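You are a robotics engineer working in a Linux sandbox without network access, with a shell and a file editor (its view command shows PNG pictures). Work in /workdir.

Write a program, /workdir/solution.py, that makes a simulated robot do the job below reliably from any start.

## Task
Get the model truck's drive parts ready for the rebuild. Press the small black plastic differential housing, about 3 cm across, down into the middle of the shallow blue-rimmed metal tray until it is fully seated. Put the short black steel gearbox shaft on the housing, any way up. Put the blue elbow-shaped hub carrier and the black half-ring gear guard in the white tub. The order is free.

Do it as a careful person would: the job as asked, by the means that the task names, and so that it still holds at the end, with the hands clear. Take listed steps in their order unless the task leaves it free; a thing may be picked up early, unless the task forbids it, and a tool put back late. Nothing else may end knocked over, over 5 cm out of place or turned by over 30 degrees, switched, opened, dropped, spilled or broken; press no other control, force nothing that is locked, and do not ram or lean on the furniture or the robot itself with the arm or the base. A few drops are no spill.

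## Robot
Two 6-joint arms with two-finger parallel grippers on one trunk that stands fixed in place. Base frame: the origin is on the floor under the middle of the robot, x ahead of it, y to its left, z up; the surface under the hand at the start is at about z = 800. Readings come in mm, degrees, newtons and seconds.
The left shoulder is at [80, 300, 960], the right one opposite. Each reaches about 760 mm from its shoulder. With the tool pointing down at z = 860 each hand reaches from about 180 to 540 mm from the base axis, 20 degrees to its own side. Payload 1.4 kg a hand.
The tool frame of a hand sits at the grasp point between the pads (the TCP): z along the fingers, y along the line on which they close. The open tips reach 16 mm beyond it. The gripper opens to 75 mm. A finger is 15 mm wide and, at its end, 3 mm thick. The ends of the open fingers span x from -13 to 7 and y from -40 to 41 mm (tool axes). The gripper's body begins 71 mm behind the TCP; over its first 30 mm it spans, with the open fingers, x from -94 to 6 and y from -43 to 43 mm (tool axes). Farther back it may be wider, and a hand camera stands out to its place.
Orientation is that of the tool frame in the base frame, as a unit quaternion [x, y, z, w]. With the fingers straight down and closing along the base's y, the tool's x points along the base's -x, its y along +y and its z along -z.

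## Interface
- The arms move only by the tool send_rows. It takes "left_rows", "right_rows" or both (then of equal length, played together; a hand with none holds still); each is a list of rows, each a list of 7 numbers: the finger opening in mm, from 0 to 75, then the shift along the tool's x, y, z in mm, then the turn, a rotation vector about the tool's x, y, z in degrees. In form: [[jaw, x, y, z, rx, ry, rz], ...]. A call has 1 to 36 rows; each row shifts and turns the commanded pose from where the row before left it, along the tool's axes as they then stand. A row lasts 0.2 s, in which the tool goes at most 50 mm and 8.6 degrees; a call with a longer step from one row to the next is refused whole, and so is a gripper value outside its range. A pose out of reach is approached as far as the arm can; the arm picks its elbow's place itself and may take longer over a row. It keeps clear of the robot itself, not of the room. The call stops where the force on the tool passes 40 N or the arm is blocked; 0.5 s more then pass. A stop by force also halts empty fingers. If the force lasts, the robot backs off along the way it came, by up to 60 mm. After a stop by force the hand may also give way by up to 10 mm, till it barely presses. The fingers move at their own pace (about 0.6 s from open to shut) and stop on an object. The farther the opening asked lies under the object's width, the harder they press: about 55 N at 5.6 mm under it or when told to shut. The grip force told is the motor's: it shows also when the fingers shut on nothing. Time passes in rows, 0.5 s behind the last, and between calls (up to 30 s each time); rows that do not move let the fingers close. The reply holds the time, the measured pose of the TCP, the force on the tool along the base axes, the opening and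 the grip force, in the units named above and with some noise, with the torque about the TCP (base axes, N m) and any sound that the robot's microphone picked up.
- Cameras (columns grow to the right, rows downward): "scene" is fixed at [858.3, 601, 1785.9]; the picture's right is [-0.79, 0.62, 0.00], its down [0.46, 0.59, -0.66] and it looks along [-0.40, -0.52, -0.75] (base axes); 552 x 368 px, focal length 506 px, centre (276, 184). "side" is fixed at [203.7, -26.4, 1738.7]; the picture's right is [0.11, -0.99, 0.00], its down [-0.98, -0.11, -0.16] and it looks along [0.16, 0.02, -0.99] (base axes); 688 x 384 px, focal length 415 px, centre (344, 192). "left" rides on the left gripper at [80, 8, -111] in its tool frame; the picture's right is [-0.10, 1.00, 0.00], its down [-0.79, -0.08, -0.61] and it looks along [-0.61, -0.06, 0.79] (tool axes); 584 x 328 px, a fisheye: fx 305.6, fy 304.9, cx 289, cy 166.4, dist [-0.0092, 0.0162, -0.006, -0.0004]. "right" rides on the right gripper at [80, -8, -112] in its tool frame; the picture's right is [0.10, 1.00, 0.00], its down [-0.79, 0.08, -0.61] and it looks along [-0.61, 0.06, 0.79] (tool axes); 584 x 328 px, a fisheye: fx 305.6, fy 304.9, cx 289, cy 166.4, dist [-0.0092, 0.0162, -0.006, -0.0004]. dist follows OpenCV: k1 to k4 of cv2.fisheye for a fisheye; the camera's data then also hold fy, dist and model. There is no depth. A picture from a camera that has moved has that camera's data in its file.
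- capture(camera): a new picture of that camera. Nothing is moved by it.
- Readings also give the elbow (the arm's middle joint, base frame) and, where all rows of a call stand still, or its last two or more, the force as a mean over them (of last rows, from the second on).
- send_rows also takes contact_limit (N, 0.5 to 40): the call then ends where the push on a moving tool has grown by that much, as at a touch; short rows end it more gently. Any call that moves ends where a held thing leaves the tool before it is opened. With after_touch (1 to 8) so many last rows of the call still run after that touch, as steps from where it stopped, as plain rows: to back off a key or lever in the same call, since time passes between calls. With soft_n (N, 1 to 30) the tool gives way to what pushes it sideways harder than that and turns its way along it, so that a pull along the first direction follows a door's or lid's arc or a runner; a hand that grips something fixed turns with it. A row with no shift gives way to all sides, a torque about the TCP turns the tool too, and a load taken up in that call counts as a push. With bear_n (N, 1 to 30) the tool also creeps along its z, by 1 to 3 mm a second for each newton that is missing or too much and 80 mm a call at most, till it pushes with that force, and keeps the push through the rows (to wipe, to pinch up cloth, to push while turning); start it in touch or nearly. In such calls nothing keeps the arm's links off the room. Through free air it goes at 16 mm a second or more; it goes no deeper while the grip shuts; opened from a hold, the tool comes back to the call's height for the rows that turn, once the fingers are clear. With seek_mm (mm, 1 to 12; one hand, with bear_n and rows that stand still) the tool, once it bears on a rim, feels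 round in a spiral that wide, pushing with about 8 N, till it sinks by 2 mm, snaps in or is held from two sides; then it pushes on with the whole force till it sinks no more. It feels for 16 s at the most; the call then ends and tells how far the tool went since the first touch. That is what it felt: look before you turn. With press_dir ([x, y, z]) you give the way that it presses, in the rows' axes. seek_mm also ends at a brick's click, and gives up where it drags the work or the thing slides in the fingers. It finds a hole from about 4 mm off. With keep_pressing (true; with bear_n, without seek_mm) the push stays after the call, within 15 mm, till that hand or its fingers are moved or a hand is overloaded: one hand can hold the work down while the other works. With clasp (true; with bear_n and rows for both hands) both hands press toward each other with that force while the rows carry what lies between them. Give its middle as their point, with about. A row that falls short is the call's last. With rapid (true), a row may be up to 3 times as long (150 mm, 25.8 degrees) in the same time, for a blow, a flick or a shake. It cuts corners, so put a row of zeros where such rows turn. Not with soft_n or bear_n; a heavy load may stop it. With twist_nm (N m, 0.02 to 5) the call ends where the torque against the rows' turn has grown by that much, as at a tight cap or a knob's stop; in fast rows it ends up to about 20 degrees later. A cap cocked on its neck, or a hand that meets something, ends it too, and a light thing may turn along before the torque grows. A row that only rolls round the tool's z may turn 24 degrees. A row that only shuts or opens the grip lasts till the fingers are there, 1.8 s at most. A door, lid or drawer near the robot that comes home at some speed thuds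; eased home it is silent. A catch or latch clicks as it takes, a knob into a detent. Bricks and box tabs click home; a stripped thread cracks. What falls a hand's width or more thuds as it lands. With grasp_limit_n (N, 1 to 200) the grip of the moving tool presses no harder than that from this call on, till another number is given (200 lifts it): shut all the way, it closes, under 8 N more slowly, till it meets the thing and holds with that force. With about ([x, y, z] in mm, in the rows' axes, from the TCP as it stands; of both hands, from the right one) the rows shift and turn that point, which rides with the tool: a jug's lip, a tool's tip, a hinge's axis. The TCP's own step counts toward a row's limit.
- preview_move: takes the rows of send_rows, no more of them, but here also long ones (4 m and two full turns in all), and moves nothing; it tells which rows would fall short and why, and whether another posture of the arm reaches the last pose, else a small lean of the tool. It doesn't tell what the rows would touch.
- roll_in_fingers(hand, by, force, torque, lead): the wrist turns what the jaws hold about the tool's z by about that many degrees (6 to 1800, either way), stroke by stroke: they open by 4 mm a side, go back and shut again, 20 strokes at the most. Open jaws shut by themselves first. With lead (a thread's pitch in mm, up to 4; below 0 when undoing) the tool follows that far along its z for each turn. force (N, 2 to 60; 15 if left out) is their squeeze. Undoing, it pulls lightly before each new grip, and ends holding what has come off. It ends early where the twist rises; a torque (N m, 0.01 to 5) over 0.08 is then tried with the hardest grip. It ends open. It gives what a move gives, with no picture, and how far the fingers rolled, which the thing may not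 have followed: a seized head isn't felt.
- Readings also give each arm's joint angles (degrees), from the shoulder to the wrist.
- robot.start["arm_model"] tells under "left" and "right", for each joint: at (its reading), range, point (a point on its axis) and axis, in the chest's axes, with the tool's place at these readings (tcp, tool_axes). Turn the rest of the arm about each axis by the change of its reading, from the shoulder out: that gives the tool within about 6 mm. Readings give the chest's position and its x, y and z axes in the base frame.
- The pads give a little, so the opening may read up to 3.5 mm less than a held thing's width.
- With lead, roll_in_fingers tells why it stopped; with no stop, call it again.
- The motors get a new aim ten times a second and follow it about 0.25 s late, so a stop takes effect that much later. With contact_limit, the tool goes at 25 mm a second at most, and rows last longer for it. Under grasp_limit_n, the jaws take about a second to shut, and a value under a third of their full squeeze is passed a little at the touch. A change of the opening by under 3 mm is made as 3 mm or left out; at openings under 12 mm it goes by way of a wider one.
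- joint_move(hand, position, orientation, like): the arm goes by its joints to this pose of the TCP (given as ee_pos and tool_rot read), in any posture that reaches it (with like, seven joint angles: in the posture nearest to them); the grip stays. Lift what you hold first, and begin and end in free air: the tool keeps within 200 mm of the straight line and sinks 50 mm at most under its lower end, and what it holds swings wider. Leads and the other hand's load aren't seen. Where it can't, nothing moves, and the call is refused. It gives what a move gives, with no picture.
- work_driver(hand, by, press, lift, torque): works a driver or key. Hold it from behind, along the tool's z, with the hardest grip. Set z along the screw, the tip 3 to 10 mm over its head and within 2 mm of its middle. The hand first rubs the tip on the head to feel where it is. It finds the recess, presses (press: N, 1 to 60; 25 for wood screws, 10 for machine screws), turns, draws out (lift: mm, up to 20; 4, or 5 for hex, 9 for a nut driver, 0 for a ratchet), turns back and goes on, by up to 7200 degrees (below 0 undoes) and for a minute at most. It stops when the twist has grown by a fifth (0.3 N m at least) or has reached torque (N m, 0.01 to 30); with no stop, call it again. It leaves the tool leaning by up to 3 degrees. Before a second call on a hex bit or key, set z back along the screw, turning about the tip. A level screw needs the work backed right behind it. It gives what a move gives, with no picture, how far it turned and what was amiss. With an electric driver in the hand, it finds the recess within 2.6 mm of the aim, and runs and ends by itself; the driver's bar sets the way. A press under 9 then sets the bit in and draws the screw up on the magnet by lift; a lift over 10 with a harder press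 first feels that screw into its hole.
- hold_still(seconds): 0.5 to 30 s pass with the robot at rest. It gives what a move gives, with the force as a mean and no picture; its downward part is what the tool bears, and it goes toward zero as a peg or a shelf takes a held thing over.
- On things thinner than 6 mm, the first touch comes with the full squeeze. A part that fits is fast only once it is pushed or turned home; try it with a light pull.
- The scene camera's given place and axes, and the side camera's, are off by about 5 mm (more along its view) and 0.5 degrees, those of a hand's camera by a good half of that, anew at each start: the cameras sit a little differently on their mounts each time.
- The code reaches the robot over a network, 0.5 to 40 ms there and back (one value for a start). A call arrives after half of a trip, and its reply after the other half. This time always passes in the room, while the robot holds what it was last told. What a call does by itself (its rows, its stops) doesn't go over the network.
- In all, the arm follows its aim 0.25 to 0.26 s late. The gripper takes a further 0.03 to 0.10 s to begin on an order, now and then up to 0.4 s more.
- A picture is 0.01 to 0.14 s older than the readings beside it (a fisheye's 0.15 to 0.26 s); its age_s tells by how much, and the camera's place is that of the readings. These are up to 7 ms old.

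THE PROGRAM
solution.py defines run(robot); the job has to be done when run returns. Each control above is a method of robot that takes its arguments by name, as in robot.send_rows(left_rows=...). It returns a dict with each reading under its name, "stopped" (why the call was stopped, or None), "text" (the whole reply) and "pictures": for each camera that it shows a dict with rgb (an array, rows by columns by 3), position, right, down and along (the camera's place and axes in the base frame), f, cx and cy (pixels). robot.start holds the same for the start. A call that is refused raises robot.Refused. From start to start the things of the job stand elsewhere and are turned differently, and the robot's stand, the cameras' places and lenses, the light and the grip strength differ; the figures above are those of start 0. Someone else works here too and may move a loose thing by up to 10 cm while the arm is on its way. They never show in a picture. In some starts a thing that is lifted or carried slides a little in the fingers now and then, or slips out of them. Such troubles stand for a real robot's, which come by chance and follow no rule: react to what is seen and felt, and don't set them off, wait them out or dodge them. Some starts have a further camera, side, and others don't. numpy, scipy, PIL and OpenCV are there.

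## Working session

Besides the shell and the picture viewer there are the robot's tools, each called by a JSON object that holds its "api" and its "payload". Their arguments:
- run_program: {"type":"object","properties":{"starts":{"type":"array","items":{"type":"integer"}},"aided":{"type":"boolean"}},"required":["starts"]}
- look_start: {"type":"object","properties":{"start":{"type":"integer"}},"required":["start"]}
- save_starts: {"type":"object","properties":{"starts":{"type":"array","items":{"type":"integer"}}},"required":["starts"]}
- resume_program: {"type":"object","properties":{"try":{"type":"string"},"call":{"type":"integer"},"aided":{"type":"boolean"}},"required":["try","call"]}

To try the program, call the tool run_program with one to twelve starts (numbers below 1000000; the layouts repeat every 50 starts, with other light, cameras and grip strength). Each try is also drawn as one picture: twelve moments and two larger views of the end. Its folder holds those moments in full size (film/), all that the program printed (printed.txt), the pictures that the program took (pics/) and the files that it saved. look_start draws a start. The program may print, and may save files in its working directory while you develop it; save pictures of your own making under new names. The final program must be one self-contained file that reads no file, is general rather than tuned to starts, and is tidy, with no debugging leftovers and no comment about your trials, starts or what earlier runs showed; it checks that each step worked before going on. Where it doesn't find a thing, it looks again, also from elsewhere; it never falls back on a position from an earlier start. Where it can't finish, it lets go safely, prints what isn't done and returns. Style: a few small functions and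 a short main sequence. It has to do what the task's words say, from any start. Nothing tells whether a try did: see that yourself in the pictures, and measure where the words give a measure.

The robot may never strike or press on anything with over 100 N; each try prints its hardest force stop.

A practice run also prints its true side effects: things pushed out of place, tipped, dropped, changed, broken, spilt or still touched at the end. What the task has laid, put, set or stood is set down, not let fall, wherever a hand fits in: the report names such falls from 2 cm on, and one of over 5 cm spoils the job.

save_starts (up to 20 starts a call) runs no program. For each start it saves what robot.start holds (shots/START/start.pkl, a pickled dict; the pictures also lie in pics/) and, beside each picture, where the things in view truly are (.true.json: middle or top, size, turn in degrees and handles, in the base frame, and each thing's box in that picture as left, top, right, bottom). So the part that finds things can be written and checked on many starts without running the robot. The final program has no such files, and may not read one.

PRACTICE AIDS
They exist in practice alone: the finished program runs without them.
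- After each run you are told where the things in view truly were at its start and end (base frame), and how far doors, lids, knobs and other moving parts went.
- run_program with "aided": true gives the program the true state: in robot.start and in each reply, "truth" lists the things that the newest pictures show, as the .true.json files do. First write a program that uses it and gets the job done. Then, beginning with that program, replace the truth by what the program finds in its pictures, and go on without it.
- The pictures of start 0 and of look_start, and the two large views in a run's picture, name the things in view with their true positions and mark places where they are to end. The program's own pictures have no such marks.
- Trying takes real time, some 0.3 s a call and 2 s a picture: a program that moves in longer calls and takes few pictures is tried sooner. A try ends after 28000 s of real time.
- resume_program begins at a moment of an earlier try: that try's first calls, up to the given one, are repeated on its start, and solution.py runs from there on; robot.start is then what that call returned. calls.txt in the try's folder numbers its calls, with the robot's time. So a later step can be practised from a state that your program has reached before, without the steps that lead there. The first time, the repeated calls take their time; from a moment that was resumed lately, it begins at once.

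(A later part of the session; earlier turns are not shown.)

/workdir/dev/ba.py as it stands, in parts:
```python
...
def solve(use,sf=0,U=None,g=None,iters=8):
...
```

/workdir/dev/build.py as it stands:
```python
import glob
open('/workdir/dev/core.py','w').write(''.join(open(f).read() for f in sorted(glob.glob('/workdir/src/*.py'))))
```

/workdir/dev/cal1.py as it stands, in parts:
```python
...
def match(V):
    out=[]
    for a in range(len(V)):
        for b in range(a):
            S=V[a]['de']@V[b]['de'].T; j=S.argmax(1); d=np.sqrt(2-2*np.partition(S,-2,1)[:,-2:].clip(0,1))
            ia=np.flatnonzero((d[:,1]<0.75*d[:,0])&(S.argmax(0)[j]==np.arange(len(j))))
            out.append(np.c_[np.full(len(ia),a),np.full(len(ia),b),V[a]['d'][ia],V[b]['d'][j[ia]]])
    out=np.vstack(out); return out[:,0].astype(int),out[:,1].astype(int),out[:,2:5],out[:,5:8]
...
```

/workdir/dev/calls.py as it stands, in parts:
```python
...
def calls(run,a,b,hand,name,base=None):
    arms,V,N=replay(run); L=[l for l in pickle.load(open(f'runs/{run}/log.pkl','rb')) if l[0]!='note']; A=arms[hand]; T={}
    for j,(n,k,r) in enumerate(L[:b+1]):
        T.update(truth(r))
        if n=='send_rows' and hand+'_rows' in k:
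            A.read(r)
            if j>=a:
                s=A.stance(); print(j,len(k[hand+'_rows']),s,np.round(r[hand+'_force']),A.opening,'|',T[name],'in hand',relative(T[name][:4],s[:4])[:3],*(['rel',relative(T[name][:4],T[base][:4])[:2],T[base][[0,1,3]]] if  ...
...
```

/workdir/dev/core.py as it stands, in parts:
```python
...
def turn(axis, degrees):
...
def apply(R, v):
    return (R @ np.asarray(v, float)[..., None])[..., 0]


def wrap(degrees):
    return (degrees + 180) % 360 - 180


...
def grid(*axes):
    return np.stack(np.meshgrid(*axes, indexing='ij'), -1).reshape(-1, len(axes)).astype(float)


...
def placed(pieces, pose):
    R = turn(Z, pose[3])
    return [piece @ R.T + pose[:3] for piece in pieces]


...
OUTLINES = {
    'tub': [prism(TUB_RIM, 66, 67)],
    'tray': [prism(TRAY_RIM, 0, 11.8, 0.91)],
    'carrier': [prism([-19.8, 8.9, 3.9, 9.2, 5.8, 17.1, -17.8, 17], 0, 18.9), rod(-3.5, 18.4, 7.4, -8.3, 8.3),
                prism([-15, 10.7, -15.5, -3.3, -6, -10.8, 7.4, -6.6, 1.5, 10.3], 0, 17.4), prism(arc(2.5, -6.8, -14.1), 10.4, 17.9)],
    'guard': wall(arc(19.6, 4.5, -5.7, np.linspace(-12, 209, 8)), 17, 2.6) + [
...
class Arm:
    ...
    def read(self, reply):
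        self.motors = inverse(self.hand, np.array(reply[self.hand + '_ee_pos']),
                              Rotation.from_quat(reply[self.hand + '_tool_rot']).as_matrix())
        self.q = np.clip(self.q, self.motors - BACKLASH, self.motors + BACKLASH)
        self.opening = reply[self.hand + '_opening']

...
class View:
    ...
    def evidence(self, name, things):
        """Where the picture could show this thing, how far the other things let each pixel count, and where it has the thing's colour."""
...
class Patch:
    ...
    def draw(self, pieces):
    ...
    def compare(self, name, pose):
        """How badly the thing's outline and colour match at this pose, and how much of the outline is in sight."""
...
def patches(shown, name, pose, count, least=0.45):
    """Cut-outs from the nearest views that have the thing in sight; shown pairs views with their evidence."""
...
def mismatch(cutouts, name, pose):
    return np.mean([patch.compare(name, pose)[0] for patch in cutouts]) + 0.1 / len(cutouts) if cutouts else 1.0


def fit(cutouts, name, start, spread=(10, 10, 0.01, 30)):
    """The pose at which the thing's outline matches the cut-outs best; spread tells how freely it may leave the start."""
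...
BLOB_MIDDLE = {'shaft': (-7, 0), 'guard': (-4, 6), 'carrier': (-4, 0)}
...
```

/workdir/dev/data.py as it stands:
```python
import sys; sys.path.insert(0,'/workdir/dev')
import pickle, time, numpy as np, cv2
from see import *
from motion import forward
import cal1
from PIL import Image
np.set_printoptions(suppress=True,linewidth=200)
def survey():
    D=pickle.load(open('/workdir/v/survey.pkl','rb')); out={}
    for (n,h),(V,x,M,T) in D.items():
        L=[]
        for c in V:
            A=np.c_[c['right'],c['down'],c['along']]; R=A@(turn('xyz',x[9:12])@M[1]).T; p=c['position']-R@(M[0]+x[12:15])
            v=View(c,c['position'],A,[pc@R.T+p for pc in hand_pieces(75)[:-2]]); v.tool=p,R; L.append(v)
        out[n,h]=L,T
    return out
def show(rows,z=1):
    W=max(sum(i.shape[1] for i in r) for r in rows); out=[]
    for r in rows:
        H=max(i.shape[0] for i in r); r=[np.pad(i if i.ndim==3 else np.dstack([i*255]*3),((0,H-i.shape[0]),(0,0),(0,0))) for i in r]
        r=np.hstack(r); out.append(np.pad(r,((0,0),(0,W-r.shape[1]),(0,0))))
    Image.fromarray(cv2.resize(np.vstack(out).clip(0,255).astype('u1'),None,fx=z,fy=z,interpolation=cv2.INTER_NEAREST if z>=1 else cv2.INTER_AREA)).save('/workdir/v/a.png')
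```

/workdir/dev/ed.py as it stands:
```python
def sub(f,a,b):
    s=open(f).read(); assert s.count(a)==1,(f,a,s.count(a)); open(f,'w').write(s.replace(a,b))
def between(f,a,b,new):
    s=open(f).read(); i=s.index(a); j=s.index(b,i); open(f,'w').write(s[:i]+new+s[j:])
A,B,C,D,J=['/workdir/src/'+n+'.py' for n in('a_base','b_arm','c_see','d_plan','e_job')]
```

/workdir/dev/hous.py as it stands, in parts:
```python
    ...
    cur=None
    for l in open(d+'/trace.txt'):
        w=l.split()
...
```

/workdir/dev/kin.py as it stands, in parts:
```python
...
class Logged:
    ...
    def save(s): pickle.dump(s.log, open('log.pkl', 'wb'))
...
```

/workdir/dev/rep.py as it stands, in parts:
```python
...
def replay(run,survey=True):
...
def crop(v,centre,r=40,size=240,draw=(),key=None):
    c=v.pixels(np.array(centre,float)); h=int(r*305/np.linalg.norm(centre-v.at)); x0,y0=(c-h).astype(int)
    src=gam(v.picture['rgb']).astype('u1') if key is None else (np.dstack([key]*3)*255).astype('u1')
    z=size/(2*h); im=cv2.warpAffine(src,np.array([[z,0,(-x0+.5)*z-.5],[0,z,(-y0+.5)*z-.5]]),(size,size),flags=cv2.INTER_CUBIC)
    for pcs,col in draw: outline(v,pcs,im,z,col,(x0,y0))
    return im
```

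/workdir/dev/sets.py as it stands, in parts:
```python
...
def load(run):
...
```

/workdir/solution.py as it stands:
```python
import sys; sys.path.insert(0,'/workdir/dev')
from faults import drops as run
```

```bash
cd /workdir && cat > dev/final.py <<'EOF'
"""writes the self-contained solution.py"""
import glob,re
s=''.join(open(f).read() for f in sorted(glob.glob('/workdir/src/*.py')))
s=''.join(l for l in s.splitlines(True) if not re.match(r'\s*TRACE\(',l))
assert 'TRACE' not in s
open('/workdir/solution.py','w').write(s); compile(s,'solution.py','exec'); print(len(s.splitlines()),'lines')
EOF
cat > dev/use.sh <<'EOF'
#!/bin/bash
# use.sh [module function]: makes solution.py a dev wrapper
m=${1:-wrap}; f=${2:-run}
echo "import sys; sys.path.insert(0,'/workdir/dev'); from $m import $f as run" > /workdir/solution.py
EOF
chmod +x dev/use.sh; python dev/final.py
```

```text
1088 lines
```

{"api": "run_program", "payload": {"starts": [24,25]}}

```text
start 24: the program ran to its end; ended at 553 s after 259 calls; force stops 0; side effects: none; picture: runs/041_start24/film.png
truly, at the start (base frame, mm): differential housing middle [435.0, 11.0, 806.0], turned -37.0 degrees; blue parts tray top [578.0, 23.0, 802.0], turned 55.0 degrees; gearbox shaft middle [291.0, -68.0, 805.0], turned 155.0 degrees; blue hub carrier middle [347.0, -29.0, 808.0], turned 100.0 degrees; screw tub middle [565.0, -147.0, 834.0], turned 177.0 degrees; gear guard middle [511.0, 161.0, 810.0], turned -62.0 degrees; 8 mm socket screw middle [565.0, 324.0, 804.0], turned -90.0 degrees; swollen battery pack middle [575.0, -300.0, 815.0], turned -85.0 degrees; wire offcut middle [580.0, 265.0, 804.0], turned -90.0 degrees; front right wheel hub middle [567.0, 409.0, 854.0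], turned to 0.0 degrees (shut 0.0, open 360.0); wire offcut middle [620.0, 246.0, 804.0], turned -90.0 degrees; outer pack socket middle [626.0, 308.0, 806.0], turned -16.0 degrees; black battery lead middle [643.0, 386.0, 852.0]; red battery lead middle [649.0, 384.0, 853.0]; wire offcut middle [562.0, 511.0, 804.0], turned -90.0 degrees; slanted shim middle [675.0, 360.0, 804.0], turned -108.0 degrees
truly, at the end (base frame, mm): differential housing middle [579.0, 23.0, 808.0], turned 23.0 degrees; blue parts tray top [579.0, 23.0, 802.0], turned 55.0 degrees; gearbox shaft middle [580.0, 21.0, 820.0], turned -138.0 degrees; blue hub carrier middle [591.0, -151.0, 812.0], turned 83.0 degrees; screw tub middle [565.0, -147.0, 834.0], turned 177.0 degrees; gear guard middle [545.0, -136.0, 813.0], turned 104.0 degrees; front right wheel hub middle [567.0, 409.0, 854.0], turned to 0.0 degrees (shut 0.0, open 360.0); swollen battery pack middle [575.0, -300.0, 815.0], turned -85.0 degrees; wire offcut middle [580.0, 265.0, 804.0], turned -90.0 degrees; black battery lead middle [643.0, 386.0, 852.0]; red battery lead middle [649.0, 384.0, 853.0]; black power lead middle [644.0, 484.0, 873.0]; outer pack socket middle [626.0, 308.0, 806.0], turned -16.0 degrees; red power lead middle [649.0, 477.0, 877.0]; wire offcut middle [620.0, 246.0, 804.0], turned -90.0 degrees; outer battery door middle [616.0, 557.0, 818.0], turned to 90.0 degrees (shut 0.0, open 90.0)
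truly, parts that move: front right wheel hub turns from 0 (shut) to 360 (open) degrees: 0 at the start, 0 to 0 on the way, 0 at the end; steering wheel turns from -35 (shut) to 35 (open) degrees: -0 at the start, -0 to -0 on the way, -0 at the end; transmitter power switch slides from 0 (shut) to 8 (open) mm: 0 at the start, 0 to 0 on the way, 0 at the end; outer battery door turns from 0 (shut) to 90 (open) degrees: 90 at the start, 90 to 90 on the way, 90 at the end; throttle trigger slides from 0 (shut) to 12 (open) mm: -0 at the start, -0 to -0 on the way, -0 at the end
the guard is not where it was
right arm: stopped in row 5 (right hand): the held thing left the tool; the commanded pose is now the measured one
right arm: the carrier has slipped out
left arm: stopped in row 5 (left hand): the held thing left the tool; the commanded pose is now the measured one
left arm: the carrier has slipped out
The carrier is in its place.
The guard is in its place.
The housing is in its place.
The shaft is in its place.

start 25: the program ran to its end; ended at 1303 s after 608 calls; force stops 0; side effects: none; picture: runs/041_start25/film.png
truly, at the start (base frame, mm): differential housing middle [352.0, 171.0, 806.0], turned 137.0 degrees; blue parts tray top [615.0, 69.0, 802.0], turned 102.0 degrees; gearbox shaft middle [403.0, 101.0, 805.0], turned 76.0 degrees; blue hub carrier middle [358.0, -42.0, 808.0], turned 56.0 degrees; screw tub middle [571.0, -91.0, 834.0], turned -109.0 degrees; gear guard middle [621.0, 195.0, 810.0], turned 175.0 degrees; swollen battery pack middle [575.0, -250.0, 815.0], turned -85.0 degrees; wire offcut middle [580.0, 315.0, 804.0], turned -90.0 degrees; front right wheel hub middle [567.0, 459.0, 854.0], turned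 to 0.0 degrees (shut 0.0, open 360.0); outer pack socket middle [626.0, 358.0, 806.0], turned -16.0 degrees; black battery lead middle [643.0, 436.0, 852.0]; red battery lead middle [649.0, 434.0, 853.0]; slanted shim middle [675.0, 410.0, 804.0], turned -108.0 degrees; wide wedge shim middle [681.0, 393.0, 804.0], turned -90.0 degrees; open tin of tip tinner middle [695.0, -265.0, 805.0], turned -90.0 degrees; wire offcut middle [562.0, 561.0, 804.0], turned -90.0 degrees
truly, at the end (base frame, mm): differential housing middle [619.0, 69.0, 808.0], turned -132.0 degrees; blue parts tray top [618.0, 69.0, 802.0], turned 102.0 degrees; gearbox shaft middle [615.0, 68.0, 819.0], turned 68.0 degrees; blue hub carrier middle [597.0, -91.0, 816.0], turned -4.0 degrees; screw tub middle [571.0, -91.0, 834.0], turned -109.0 degrees; gear guard middle [557.0, -78.0, 813.0], turned 104.0 degrees; front right wheel hub middle [567.0, 459.0, 854.0], turned to 0.0 degrees (shut 0.0, open 360.0); wire offcut middle [580.0, 315.0, 804.0], turned -90.0 degrees; wire offcut middle [562.0, 561.0, 804.0], turned -90.0 degrees; swollen battery pack middle [575.0, -250.0, 815.0], turned -85.0 degrees; outer pack socket middle [626.0, 358.0, 806.0], turned -16.0 degrees; black battery lead middle [643.0, 436.0, 852.0]; red battery lead middle [649.0, 434.0, 853.0]; wire offcut middle [620.0, 296.0, 804.0], turned -90.0 degrees; 12 mm socket screw middle [562.0, 617.0, 804.0], turned -90.0 degrees; black power lead middle [644.0, 534.0, 873.0]
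truly, parts that move: front right wheel hub turns from 0 (shut) to 360 (open) degrees: 0 at the start, 0 to 0 on the way, 0 at the end; steering wheel turns from -35 (shut) to 35 (open) degrees: -0 at the start, -0 to -0 on the way, -0 at the end; transmitter power switch slides from 0 (shut) to 8 (open) mm: 0 at the start, 0 to 0 on the way, 0 at the end; throttle trigger slides from 0 (shut) to 12 (open) mm: -0 at the start, -0 to -0 on the way, -0 at the end; outer battery door turns from 0 (shut) to 90 (open) degrees: 90 at the start, 90 to 90 on the way, 90 at the end
the tub is not where it was
the shaft does not lie on the housing
cannot see the shaft
cannot see the shaft
cannot see the shaft
cannot see the shaft
cannot see the shaft
cannot see the shaft
cannot see the shaft
The carrier is in its place.
The guard is in its place.
The housing is in its place.
The shaft is NOT in its place.
```

```bash
cd /workdir; ls runs/041_start25 runs/041_start25/pics | head -30; ls runs/041_start25/pics | wc -l; grep -n capture runs/041_start25/calls.txt | sed -n '24,90p' | cut -c1-80 | tr '\n' ';'
```

```text
runs/041_start25:
calls.txt
film
film.png
pics
printed.txt
solution.py

runs/041_start25/pics:
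000_left.json
000_left.png
000_right.json
000_right.png
000_scene.json
000_scene.png
000_side.json
000_side.png
004_left.json
004_left.png
006_left.json
006_left.png
009_left.json
009_left.png
011_left.json
011_left.png
014_left.json
014_left.png
016_left.json
016_left.png
019_left.json
522
50:50 86.2 s capture;54:54 113.7 s capture;56:56 116.9 s capture;71:71 159.6 s capture;73:73 162.8 s capture;79:79 178.3 s capture;82:82 181.2 s capture;90:90 196.8 s capture;94:94 207.1 s capture;98:98 222.9 s capture;100:100 226.1 s capture;106:106 240.9 s capture;108:108 242.9 s capture;110:110 244.8 s capture;112:112 250.3 s capture;115:115 254.0 s capture;123:123 269.3 s capture;126:126 278.0 s capture;129:129 285.9 s capture;131:131 289.0 s capture;133:133 291.0 s capture;135:135 293.2 s capture;141:141 306.6 s capture;143:143 309.8 s capture;145:145 311.7 s capture;147:147 313.7 s capture;160:160 336.8 s capture;163:163 345.6 s capture;167:167 358.5 s capture;169:169 361.7 s capture;171:171 363.7 s capture;173:173 365.9 s capture;179:179 377.0 s capture;181:181 380.2 s capture;183:183 382.2 s capture;185:185 384.6 s capture;191:191 395.5 s capture;194:194 404.2 s capture;196:196 406.2 s capture;198:198 408.2 s capture;201:201 418.1 s capture;203:203 420.1 s capture;205:205 424.3 s capture;207:207 428.5 s capture;209:209 434.5 s capture;211:211 437.1 s capture;213:213 443.7 s capture;215:215 446.4 s capture;218:218 455.4 s capture;220:220 459.5 s capture;222:222 465.6 s capture;224:224 468.8 s capture;226:226 475.3 s capture;228:228 478.1 s capture;230:230 482.3 s capture;232:232 485.8 s capture;234:234 489.2 s capture;236:236 494.8 s capture;238:238 501.0 s capture;240:240 503.6 s capture;243:243 511.6 s capture;245:245 515.0 s capture;247:247 518.1 s capture;249:249 523.7 s capture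;251:251 529.9 s capture;253:253 532.7 s capture;255:255 536.3 s capture;
```

View /workdir/runs/041_start25/film.png

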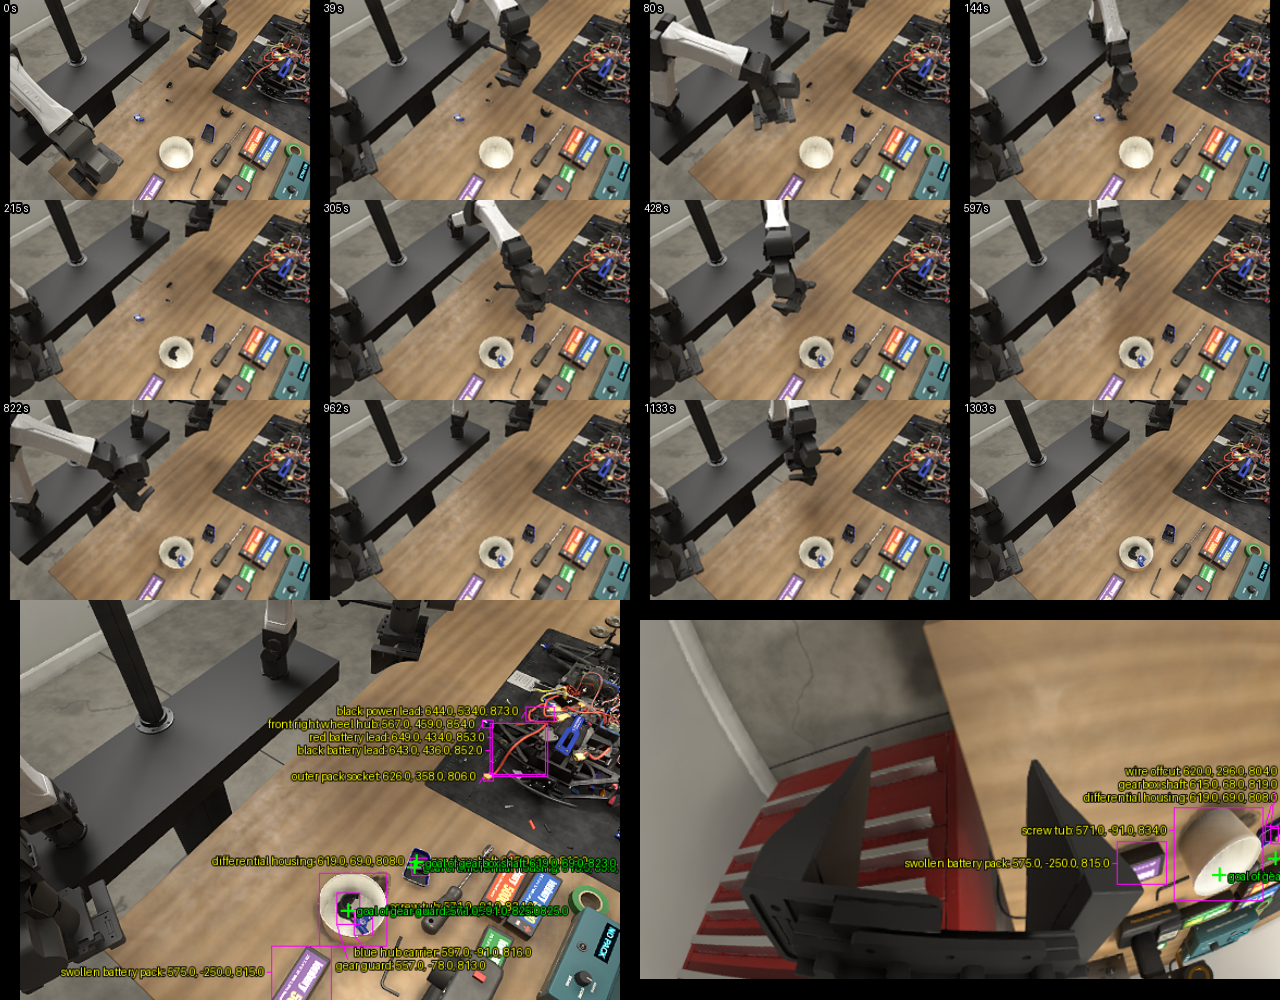

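```bash
cd /workdir && ls runs/041_start25/pics | grep png | sed -n '58,72p' | tr '\n' ' '; python - <<'EOF'
import cv2,glob,numpy as np
fs=[sorted(glob.glob(f'/workdir/runs/041_start25/pics/{n}_*.png'))[0] for n in (160,163,191,194)]
ims=[(255*(cv2.imread(f)/255)**.7).astype('u1') for f in fs]
cv2.imwrite('/tmp/x.png',np.vstack([np.hstack(ims[:2]),np.hstack(ims[2:])]))
EOF
cat dev/shaftpics.py dev/mk_shaftset.py
```

```text
204_left.png 206_left.png 212_left.png 214_left.png 217_left.png 219_left.png 225_left.png 229_right.png 231_right.png 233_right.png 236_left.png 238_left.png 240_left.png 243_left.png 245_left.png import sys; sys.path.insert(0,'/workdir/dev')
from rep import *
from PIL import Image
import glob
cols=[]
for d in sys.argv[1:]:
    arms,V,N=replay(d)
    for j,k in N:
        if k['kind']=='shaft':
            th=k['things']; c=th['housing'][:3]+12*UP
            sp=compose(th['housing'],grid([-17,0],[-4,4],[16,22],[0]))[:,:3]
            cols.append(np.vstack([im for v in V[j-1:j+1] for im in (crop(v,c,30,230),crop(v,c,30,230,[([sp],(255,0,0))],v.glints(th['tray'])))]))
Image.fromarray(np.hstack(cols)).save('/tmp/x.png')
from rep import *
import glob,os
f='/workdir/v/shaftset.pkl'; S=pickle.load(open(f,'rb')) if os.path.exists(f) else {}
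for d in sorted(sum([glob.glob(f'/workdir/runs/{a}*') for a in sys.argv[1:]],[])):
    run=d.split('/')[-1]; arms,V,N=replay(run)
    for n,(i,k) in enumerate(N):
        if k['kind']=='shaft': th=k['things']; kind='on'
        elif k['kind']=='refit' and k['name']=='housing' and 'tray' in k['things'] and np.hypot(*(k['pose']-k['things']['tray'])[:2])<15: th={**k['things'],'housing':k['pose']}; kind='off'
        else: continue
        T=V[i].T; rel=relative(T['shaft'][:4],T['housing'][:4])
        if kind=='on' and not (rel[2]>7 and np.hypot(*rel[:2])<12): kind='fell'
        S[run,i]=(kind,V[i-1:i+1],th,rel)
pickle.dump(S,open(f,'wb')); print(Counter(v[0] for v in S.values()))Traceback (most recent call last):
  File "<stdin>", line 2, in <module>
IndexError: list index out of range
```

View /tmp/x.png

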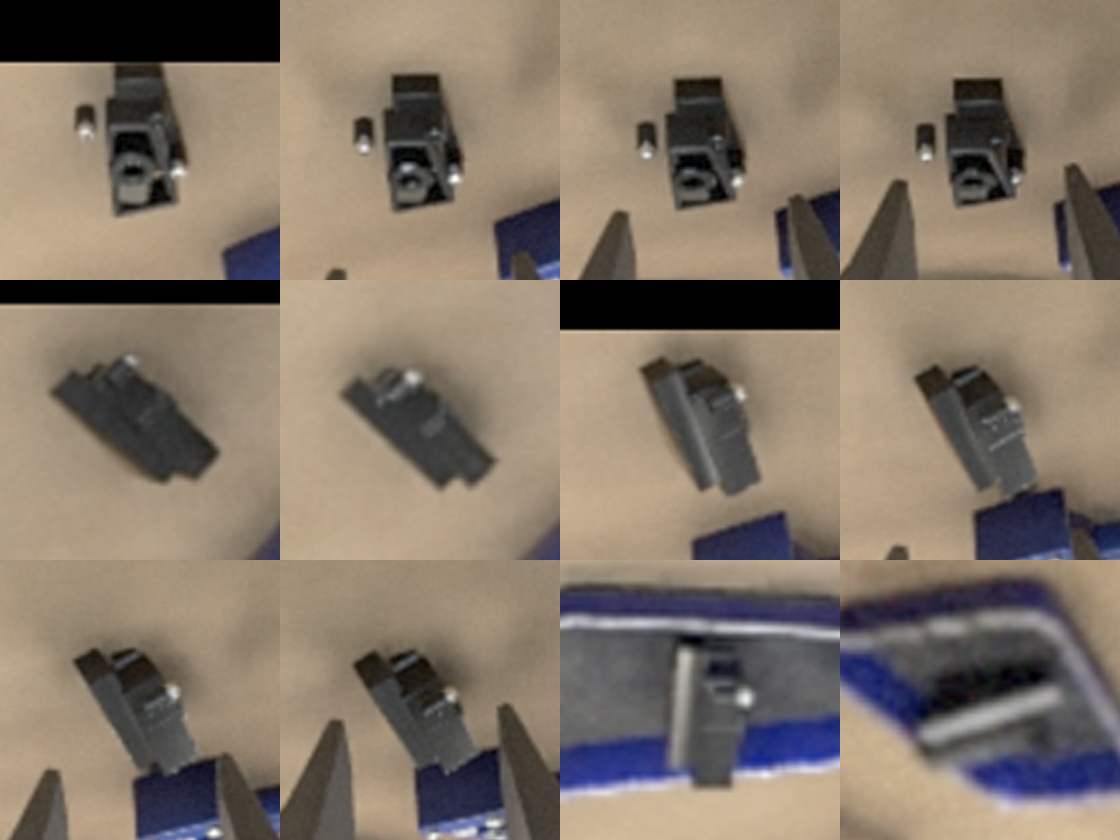

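```bash
cd /workdir && python - <<'EOF'
import cv2,glob,numpy as np
fs=sorted(glob.glob('/workdir/runs/041_start25/pics/*_*.png'))[4:]
caps=[int(l.split()[0]) for l in open('/workdir/runs/041_start25/calls.txt') if 'capture' in l]
m=dict(zip(caps,fs)); print(len(caps),len(fs))
ims=[(255*(cv2.imread(m[n])/255)**.7).astype('u1') for n in (160,163,191,194)]
cv2.imwrite('/tmp/x.png',np.vstack([np.hstack(ims[:2]),np.hstack(ims[2:])]))
EOF
```

```text
257 257
```

View /tmp/x.png

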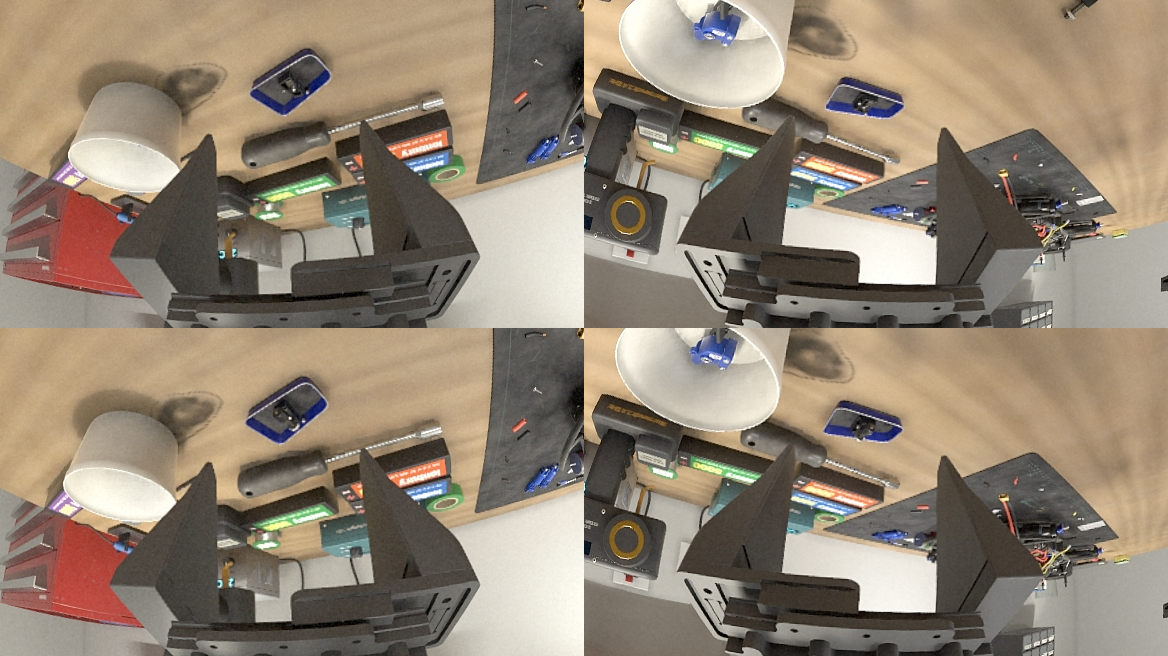

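```bash
cd /workdir && grep -B2 -H "slipped out" runs/03[0-9]*/trace.txt runs/02[2-7]*/trace.txt 2>/dev/null | grep -v "^--" | grep -v 040_ | sed 's/runs\///; s/\/trace.txt//' | cut -c1-170; python - <<'EOF'
import pickle
L=pickle.load(open('/workdir/runs/040_start32/log.pkl','rb'))
r=[x[2] for x in L if x[0]=='capture'][-1]
for t in r['truth']:
    if any(w in t['name'] for w in ('housing','guard','carrier','shaft')): print(t)
EOF
```

```text
030_start7-c134 p44  gripped 15.0 [1.6 1. ] [ 1.3 -2.   0.   2. ] tilt 2
030_start7-  ! 135 stopped in row 5 (right hand): the held thing left the tool; the commanded pose is now the measured one stopped in row 5 (right hand): the held thing l
030_start7:right arm: the housing has slipped out
030_start8-  ! 86 stopped in row 5 (right hand): the held thing left the tool; the commanded pose is now the measured one stopped in row 5 (right hand): the held thing le
030_start8-right arm: stopped in row 5 (right hand): the held thing left the tool; the commanded pose is now the measured one
030_start8:right arm: the carrier has slipped out
030_start9-  ! 165 stopped in row 4 (left hand): the held thing left the tool; the commanded pose is now the measured one heard: thud, thud stopped in row 4 (left hand): 
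030_start9-right arm: stopped in row 4 (left hand): the held thing left the tool; the commanded pose is now the measured one
030_start9:left arm: the housing has slipped out
037_start28-c135 p44  gripped b109 14.2 [-0.5  2. ] [ 0.9  0.5 -1.4  1.5] tilt 4
037_start28-  ! 136 stopped in row 4 (left hand): the held thing left the tool; the commanded pose is now the measured one stopped in row 4 (left hand): the held thing le
037_start28:left arm: the housing has slipped out
038_start26-c62 p27  gripped b90 15.2 [0.6 1.2] [ 0.3  1.  -0.8  0.7] tilt 1
038_start26-  ! 63 stopped in row 5 (left hand): the held thing left the tool; the commanded pose is now the measured one stopped in row 5 (left hand): the held thing lef
038_start26:left arm: the housing has slipped out
{'name': 'differential housing', 'centre': [482.0, 207.0, 806.0], 'size': [27.0, 29.0, 13.0], 'yaw': 55.0, 'tilt': 180, 'foot_top_z': [800.0, 813.0]}
{'name': 'gearbox shaft', 'centre': [347.0, -97.0, 805.0], 'size': [20.0, 30.0, 10.0], 'yaw': 2.0, 'tilt': 0, 'foot_top_z': [800.0, 810.0]}
{'name': 'blue hub carrier', 'centre': [369.0, 96.0, 808.0], 'size': [39.0, 33.0, 17.0], 'yaw': 82.0, 'tilt': 0, 'foot_top_z': [800.0, 817.0]}
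{'name': 'gear guard', 'centre': [527.0, 129.0, 817.0], 'size': [51.0, 43.0, 19.0], 'yaw': -30.0, 'tilt': 22, 'foot_top_z': [799.0, 834.0]}
```

```bash
cd /workdir && cp -r src v/src_041 && cat > dev/mk_dropset.py <<'EOF'
from rep import *
import glob
S=[]
for d in sorted(glob.glob('/workdir/runs/040*')):
    run=d.split('/')[-1]; arms,V,N=replay(run)
    for n,(i,k) in enumerate(N):
        if k['kind']=='drop' and k['truth'][k['name']][4]<=12: S.append((run,k['name'],V[i-1:i+1],k['things'],k['truth'][k['name']]))
        if k['kind']=='tumbled': S.append((run,k['name'],V[i-3:i+1],k['things'],k['truth'][k['name']]))
for s in S:
    for v in s[2]: v.picture={k:x for k,x in v.picture.items()}
pickle.dump(S,open('/workdir/v/dropset.pkl','wb')); print(len(S))
from PIL import Image
rows=[np.vstack([crop(v,np.r_[t[:2],810],36,110) for v in views]) for run,name,views,things,t in S if t[4]>12]
print([(s[1],s[4][4]) for s in S if s[4][4]>12])
Image.fromarray(np.vstack([np.hstack(rows[:8]),np.hstack((rows[8:]+[rows[0]*0]*8)[:8])])).save('/tmp/x.png')
EOF
cd dev && python mk_dropset.py; ls -la ../v/dropset.pkl
```

```text
71
[('housing', np.float64(180.0)), ('guard', np.float64(22.0)), ('housing', np.float64(66.0)), ('shaft', np.float64(45.0)), ('guard', np.float64(112.0)), ('housing', np.float64(66.0)), ('shaft', np.float64(135.0)), ('carrier', np.float64(90.0)), ('guard', np.float64(98.0)), ('shaft', np.float64(45.0)), ('carrier', np.float64(178.0)), ('housing', np.float64(115.0)), ('housing', np.float64(66.0)), ('carrier', np.float64(178.0)), ('guard', np.float64(180.0))]
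-rw-r--r-- 1 agent agent 889877122 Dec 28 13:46 ../v/dropset.pkl
```

View /tmp/x.png

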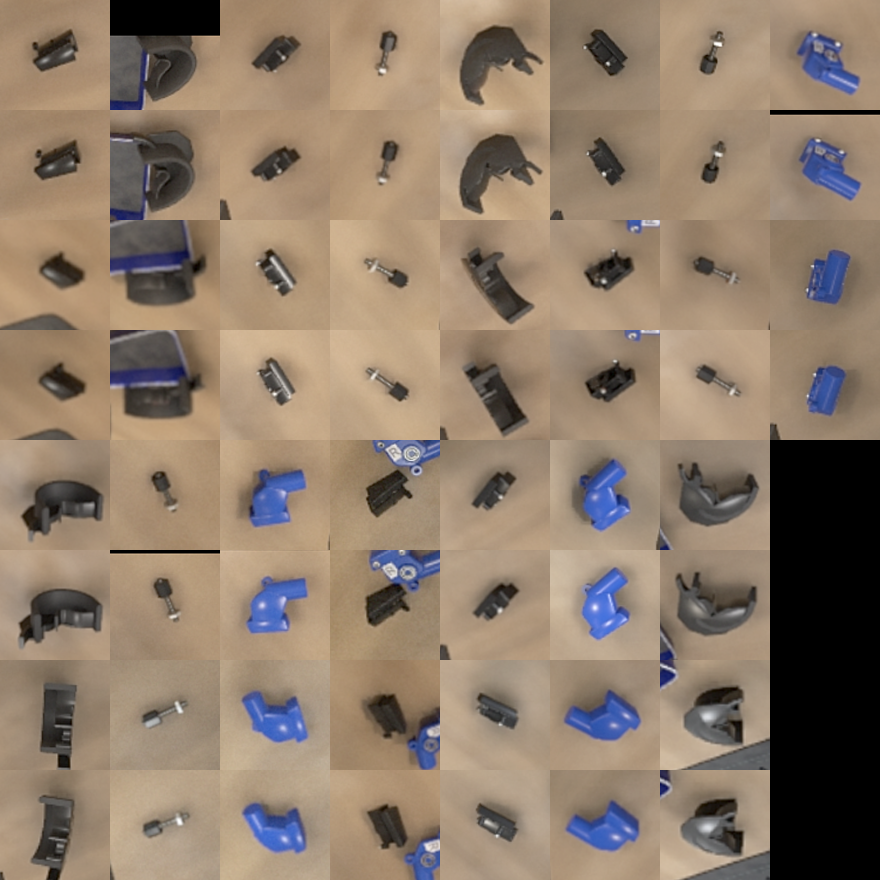

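```bash
cd /workdir/dev && python - <<'EOF'
from ed import *
between(A,'def placed(','TRAY_RIM =','''def placed(pieces, pose):
    if len(pose) > 4:
        middle, R = np.vstack(pieces).mean(0), turn(Y, pose[5]) @ turn(X, pose[4])
        pieces = [(piece - middle) @ R.T for piece in pieces]
        pose = pose[:4] - [0, 0, min(piece[:, Z].min() for piece in pieces), 0]
    R = turn(Z, pose[3])
    return [piece @ R.T + pose[:3] for piece in pieces]


def compose(origin, local):
    """The poses that are given relative to another pose."""
    pose = np.asarray(local, float) + 0 * origin[..., :1]
    pose[..., :3] = origin[..., :3] + apply(turn(Z, origin[..., 3]), pose[..., :3])
    pose[..., 3] += origin[..., 3]
    return pose


def relative(pose, origin):
    local = pose + 0.0 * origin[..., :1]
    local[..., :3] = apply(turn(Z, -origin[..., 3]), pose[..., :3] - origin[..., :3])
    local[..., 3] = wrap(pose[..., 3] - origin[..., 3])
    return local


''')
between(C,'def fit(','def mosaic','''def fit(cutouts, name, start, spread=(10, 10, 0.01, 30)):
    """The pose at which the thing's outline matches the cut-outs best; spread tells how freely it may leave the start."""
    def misfit(change):
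        pieces = placed(OUTLINES[name], start + change)
        return np.concatenate([((p.draw(pieces) - p.seen) * p.free).ravel() for p in cutouts] + [change / spread])
    change, spread = np.zeros(len(start)), [*spread, 4, 4][:len(start)]
    nudges = np.diag([0.4, 0.4, 0.4, 1.5, 1.5, 1.5][:len(start)])
    for _ in range(12):
        J = np.array([(misfit(change + d) - misfit(change - d)) / (2 * d.sum()) for d in nudges])
        step = np.linalg.solve(J @ J.T, -J @ misfit(change))
        change += 1.3 * step
        if np.abs(step).max() < 0.1:
            break
    return start + change


def best_turn(cutouts, name, spot, tumble=()):
    """The thing's best mismatch and pose on a spot, whichever way it is turned."""
    middle, score = np.r_[(0, 0) if tumble else BLOB_MIDDLE.get(name, (0, 0)), 0, 0], lambda pose: mismatch(cutouts, name, pose)
    for tries in (1, 3):
        turned = compose(spot + grid([0], [0], [0], range(0, 360, 360 if name == 'tub' else 20)), [*-middle, *tumble])
        pose = min((fit(cutouts, name, guess) for guess in sorted(turned, key=score)[:tries]), key=score)
        spot = compose(pose, middle)
    return score(pose), pose


''')
EOF
cat > t_tumble.py <<'EOF'
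from rep import *
S=pickle.load(open('/workdir/v/dropset.pkl','rb'))
H={'housing':[(r,0) for r in range(30,360,30)],'guard':[(180,0)]+[(90,p) for p in (-60,0,60)]+[(-90,p) for p in (-60,0,60)]+[(0,90),(0,-90)]}
H['carrier']=H['guard']
for run,name,views,things,t in S:
    if t[4]<=12 or name=='shaft': continue
    t0=time.time(); shown=[(v,v.evidence(name,things)) for v in views]; spot=np.r_[t[:2],800,0]
    cut=patches(shown,name,spot,4); up=best_turn(cut,name,spot)
    res=sorted([best_turn(cut,name,spot,h) for h in H[name]],key=lambda r:r[0])
    print(run,name,t[4],'n',len(cut),'up %.2f'%up[0],' | '.join('%.2f %s'%(s,p[3:].round()) for s,p in res[:4]),'%.0fs'%(time.time()-t0))
EOF
python t_tumble.py
```

```text
040_start32 housing 180.0 n 4 up 0.16 0.05 [458. 181.   1.] | 0.06 [ 99. 188.  -1.] | 0.06 [ 99. 173.   3.] | 0.12 [268. 249. -10.] 4s
040_start32 guard 22.0 n 4 up 0.34 0.15 [175. 189.  11.] | 0.21 [505.  99.  10.] | 0.23 [499.  94.  17.] | 0.31 [498. -90. -44.] 6s
040_start36 housing 66.0 n 4 up 0.14 0.07 [449.  67.   3.] | 0.08 [89. 77.  5.] | 0.09 [272. 112.   6.] | 0.09 [272. 117.   6.] 4s
040_start36 guard 112.0 n 4 up 0.44 0.07 [ 359. -116.  -20.] | 0.08 [ 359. -115.  -18.] | 0.08 [358. 241. -20.] | 0.21 [175. -92.  33.] 6s
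040_start38 housing 66.0 n 4 up 0.16 0.12 [190.  27.  -0.] | 0.12 [191.  31.   1.] | 0.15 [186. 359.   7.] | 0.17 [553.  84.   9.] 4s
040_start38 carrier 90.0 n 4 up 0.36 0.08 [122. -92.  -1.] | 0.19 [203.   8. -88.] | 0.22 [300. -92.  70.] | 0.24 [300.  91.  -1.] 4s
040_start38 guard 98.0 n 4 up 0.45 0.07 [140. -97.  15.] | 0.07 [139. -97.  17.] | 0.19 [314. -82. -45.] | 0.28 [331. 158. -20.] 6s
040_start50 carrier 178.0 n 4 up 0.31 0.26 [322. 184.  16.] | 0.32 [174. 112. -53.] | 0.32 [175.  91.  -5.] | 0.33 [   2. -101.   50.] 4s
040_start54 housing 115.0 n 4 up 0.19 0.05 [250. 243.  -9.] | 0.06 [248. 251. -10.] | 0.12 [ 74. 205.  -2.] | 0.12 [ 74. 195.  -1.] 4s
040_start65 housing 66.0 n 4 up 0.13 0.07 [466.  65.   3.] | 0.08 [466.  60.   3.] | 0.08 [105.  74.   8.] | 0.15 [103. 122.   6.] 4s
040_start65 carrier 178.0 n 4 up 0.31 0.17 [362.  16. 142.] | 0.26 [350. 161.  10.] | 0.32 [  27. -112.   46.] | 0.38 [252.  87.   1.] 4s
040_start65 guard 180.0 n 4 up 0.48 0.09 [426. 178.   1.] | 0.32 [ 69. 109.   7.] | 0.44 [293. -10.  77.] | 0.47 [439. -91. -19.] 6s
```

```bash
cd /workdir/dev && python - <<'EOF'
from ed import *
sub(C,"[*spread, 4, 4][:len(start)]","[*spread, *[0.01 if name == 'housing' else 4] * 2][:len(start)]")
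EOF
cat > t_tumble.py <<'EOF'
from rep import *
S=pickle.load(open('/workdir/v/dropset.pkl','rb'))
H={'housing':[(66,0),(180,0),(246,0)],'guard':[(0,0),(180,0),(90,0),(-100,0),(0,90),(0,-90)]}
H['carrier']=H['guard']
for run,name,views,things,t in S:
    if name=='shaft': continue
    if name!='housing' and (t[4]>12 or int(t[0])%3): continue
    for vs in ([views] if len(views)==2 else [views[:2],views[2:],views]):
        t0=time.time(); shown=[(v,v.evidence(name,things)) for v in vs]; spot=np.r_[t[:2],800,0]
        cut=patches(shown,name,spot,4); up=best_turn(cut,name,spot)
        res=[best_turn(cut,name,spot,h) for h in H[name]]
        print(run[-2:],name,t[4],'n',len(cut),'up %.2f |'%up[0],' '.join('%.2f'%s for s,p in res),'' if name=='housing' else min(res,key=lambda r:r[0])[1][4:].round())
EOF
python t_tumble.py
```

```text
32 housing 180.0 n 2 up 0.22 | 0.25 0.07 0.23 
32 housing 180.0 n 2 up 0.13 | 0.20 0.08 0.14 
32 housing 180.0 n 4 up 0.16 | 0.22 0.05 0.14 
32 carrier 0.0 n 2 up 0.08 | 0.08 0.23 0.27 0.23 0.24 0.22 [-0.  1.]
32 carrier 0.0 n 2 up 0.08 | 0.07 0.22 0.28 0.23 0.24 0.22 [ 1. -0.]
32 carrier 0.0 n 2 up 0.07 | 0.07 0.22 0.26 0.22 0.23 0.22 [0. 1.]
32 carrier 0.0 n 2 up 0.08 | 0.08 0.21 0.26 0.21 0.23 0.23 [-1.  2.]
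36 housing 0.0 n 2 up 0.07 | 0.12 0.20 0.14 
36 housing 0.0 n 2 up 0.08 | 0.13 0.16 0.15 
36 housing 0.0 n 2 up 0.08 | 0.16 0.18 0.17 
36 housing 66.0 n 2 up 0.13 | 0.09 0.16 0.17 
36 housing 66.0 n 2 up 0.15 | 0.07 0.16 0.26 
36 housing 66.0 n 4 up 0.14 | 0.07 0.15 0.26 
36 carrier 0.0 n 2 up 0.27 | 0.24 0.27 0.14 0.29 0.30 0.31 [65. -0.]
36 carrier 0.0 n 2 up 0.07 | 0.31 0.29 0.12 0.25 0.35 0.36 [ 59. -22.]
36 guard 0.0 n 2 up 0.10 | 0.10 0.24 0.29 0.26 0.34 0.41 [0. 0.]
36 guard 0.0 n 2 up 0.08 | 0.08 0.19 0.13 0.37 0.38 0.63 [0. 1.]
36 guard 0.0 n 2 up 0.08 | 0.08 0.21 0.15 0.36 0.33 0.62 [-3. -1.]
38 housing 66.0 n 2 up 0.16 | 0.08 0.22 0.25 
38 housing 66.0 n 2 up 0.15 | 0.21 0.20 0.25 
38 housing 66.0 n 4 up 0.16 | 0.21 0.19 0.28 
38 carrier 0.0 n 2 up 0.08 | 0.26 0.32 0.28 0.31 0.26 0.29 [-6. 13.]
50 housing 0.0 n 2 up 0.09 | 0.15 0.22 0.17 
50 housing 0.0 n 2 up 0.09 | 0.15 0.22 0.17 
50 housing 0.0 n 2 up 0.09 | 0.15 0.21 0.17 
50 housing 0.0 n 2 up 0.09 | 0.18 0.13 0.19 
54 housing 0.0 n 2 up 0.07 | 0.13 0.23 0.15 
54 housing 0.0 n 2 up 0.08 | 0.18 0.21 0.21 
54 housing 0.0 n 2 up 0.07 | 0.16 0.16 0.18 
54 housing 115.0 n 2 up 0.18 | 0.19 0.17 0.08 
54 housing 115.0 n 2 up 0.24 | 0.17 0.20 0.08 
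54 housing 115.0 n 4 up 0.19 | 0.16 0.16 0.07 
54 carrier 0.0 n 2 up 0.15 | 0.14 0.27 0.31 0.29 0.33 0.22 [-4.  2.]
54 carrier 0.0 n 2 up 0.15 | 0.14 0.27 0.31 0.29 0.33 0.23 [ 7. -3.]
54 guard 0.0 n 2 up 0.08 | 0.08 0.22 0.45 0.23 0.48 0.38 [-2.  1.]
54 guard 0.0 n 2 up 0.08 | 0.08 0.23 0.38 0.22 0.47 0.36 [-1.  2.]
65 housing 66.0 n 2 up 0.12 | 0.08 0.14 0.13 
65 housing 66.0 n 2 up 0.17 | 0.09 0.17 0.27 
65 housing 66.0 n 4 up 0.13 | 0.08 0.16 0.27 
65 guard 0.0 n 2 up 0.07 | 0.07 0.18 0.46 0.23 0.36 0.41 [-1. -1.]
```

```bash
cd /workdir/dev && cat > t_tumble2.py <<'EOF'
from rep import *
from PIL import Image
S=pickle.load(open('/workdir/v/dropset.pkl','rb')); rows=[]
sel=[s for s in S if s[0][-2:]=='38' and s[1]=='housing']+[s for s in S if s[0][-2:]=='36' and s[1]=='carrier' and int(s[4][0])%3==0]+[s for s in S if s[0][-2:]=='50' and s[1]=='carrier' and s[4][4]>12]
for run,name,views,things,t in sel:
    shown=[(v,v.evidence(name,things)) for v in views]; spot=np.r_[t[:2],800,0]
    cut=patches(shown,name,spot,4); s,p=best_turn(cut,name,spot,(66,0) if name=='housing' else (180,0) if t[4]>12 else ()); print(s,p,t,[c.compare(name,p) for c in cut],{k:x for k,x in things.items()})
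    ims=[im for v,e in shown for im in (crop(v,np.r_[t[:2],806],36,150,[(placed(OUTLINES[name],p),(255,0,0))]),crop(v,np.r_[t[:2],806],36,150,key=(e[...,0]*.7+.3)*e[...,1]))]
    rows.append(np.hstack((ims+[ims[0]*0]*8)[:8]))
Image.fromarray(np.vstack(rows)).save('/tmp/x.png')
EOF
python t_tumble2.py | cut -c1-330
```

```text
0.20790279 [394.7 174.6 800.  192.8  66.    0. ] [393. 173. 785. -12.  66.] [(np.float32(0.100716546), np.float32(0.99694353)), (np.float32(0.25294948), np.float32(0.9968042)), (np.float32(0.17314975), np.float32(0.99692607)), (np.float32(0.20479535), np.float32(0.99620277))] {'tub': array([ 479. , -151.1,  800. ,   -3.9]), 'tra
0.26566088 [418.1  12.4 800.  473.7] [417.   8. 800. -61.   0.] [(np.float32(0.2608148), np.float32(0.9982093)), (np.float32(0.17050698), np.float32(0.99803525))] {'tub': array([493.3, -80.6, 800. ,  -3.5]), 'tray': array([533. ,  55.6, 800. , 116.3]), 'guard': array([459.1, 162.5, 800. , 332.5]), 'housing': array([325.,  91., 8
0.071920976 [416.6  -5.6 800.  343.4] [417.  -4. 800. -16.   0.] [(np.float32(0.018300593), np.float32(0.9982222)), (np.float32(0.025541365), np.float32(0.9982008))] {'tub': array([493.3, -80.6, 800. ,  -3.5]), 'tray': array([533. ,  55.6, 800. , 116.3]), 'guard': array([459.1, 162.5, 800. , 332.5]), 'housing': array([325.,  91.
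0.2609197 [361.9 -43.8 800.  321.9 183.8  16.1] [358. -49. 799. 142. 178.] [(np.float32(0.20607868), np.float32(0.9981862)), (np.float32(0.25511205), np.float32(0.99810594)), (np.float32(0.28019324), np.float32(0.9980459)), (np.float32(0.20229474), np.float32(0.9981376))] {'tub': array([580.8, -80. , 800. ,  10.7]), 'tray': arra
```

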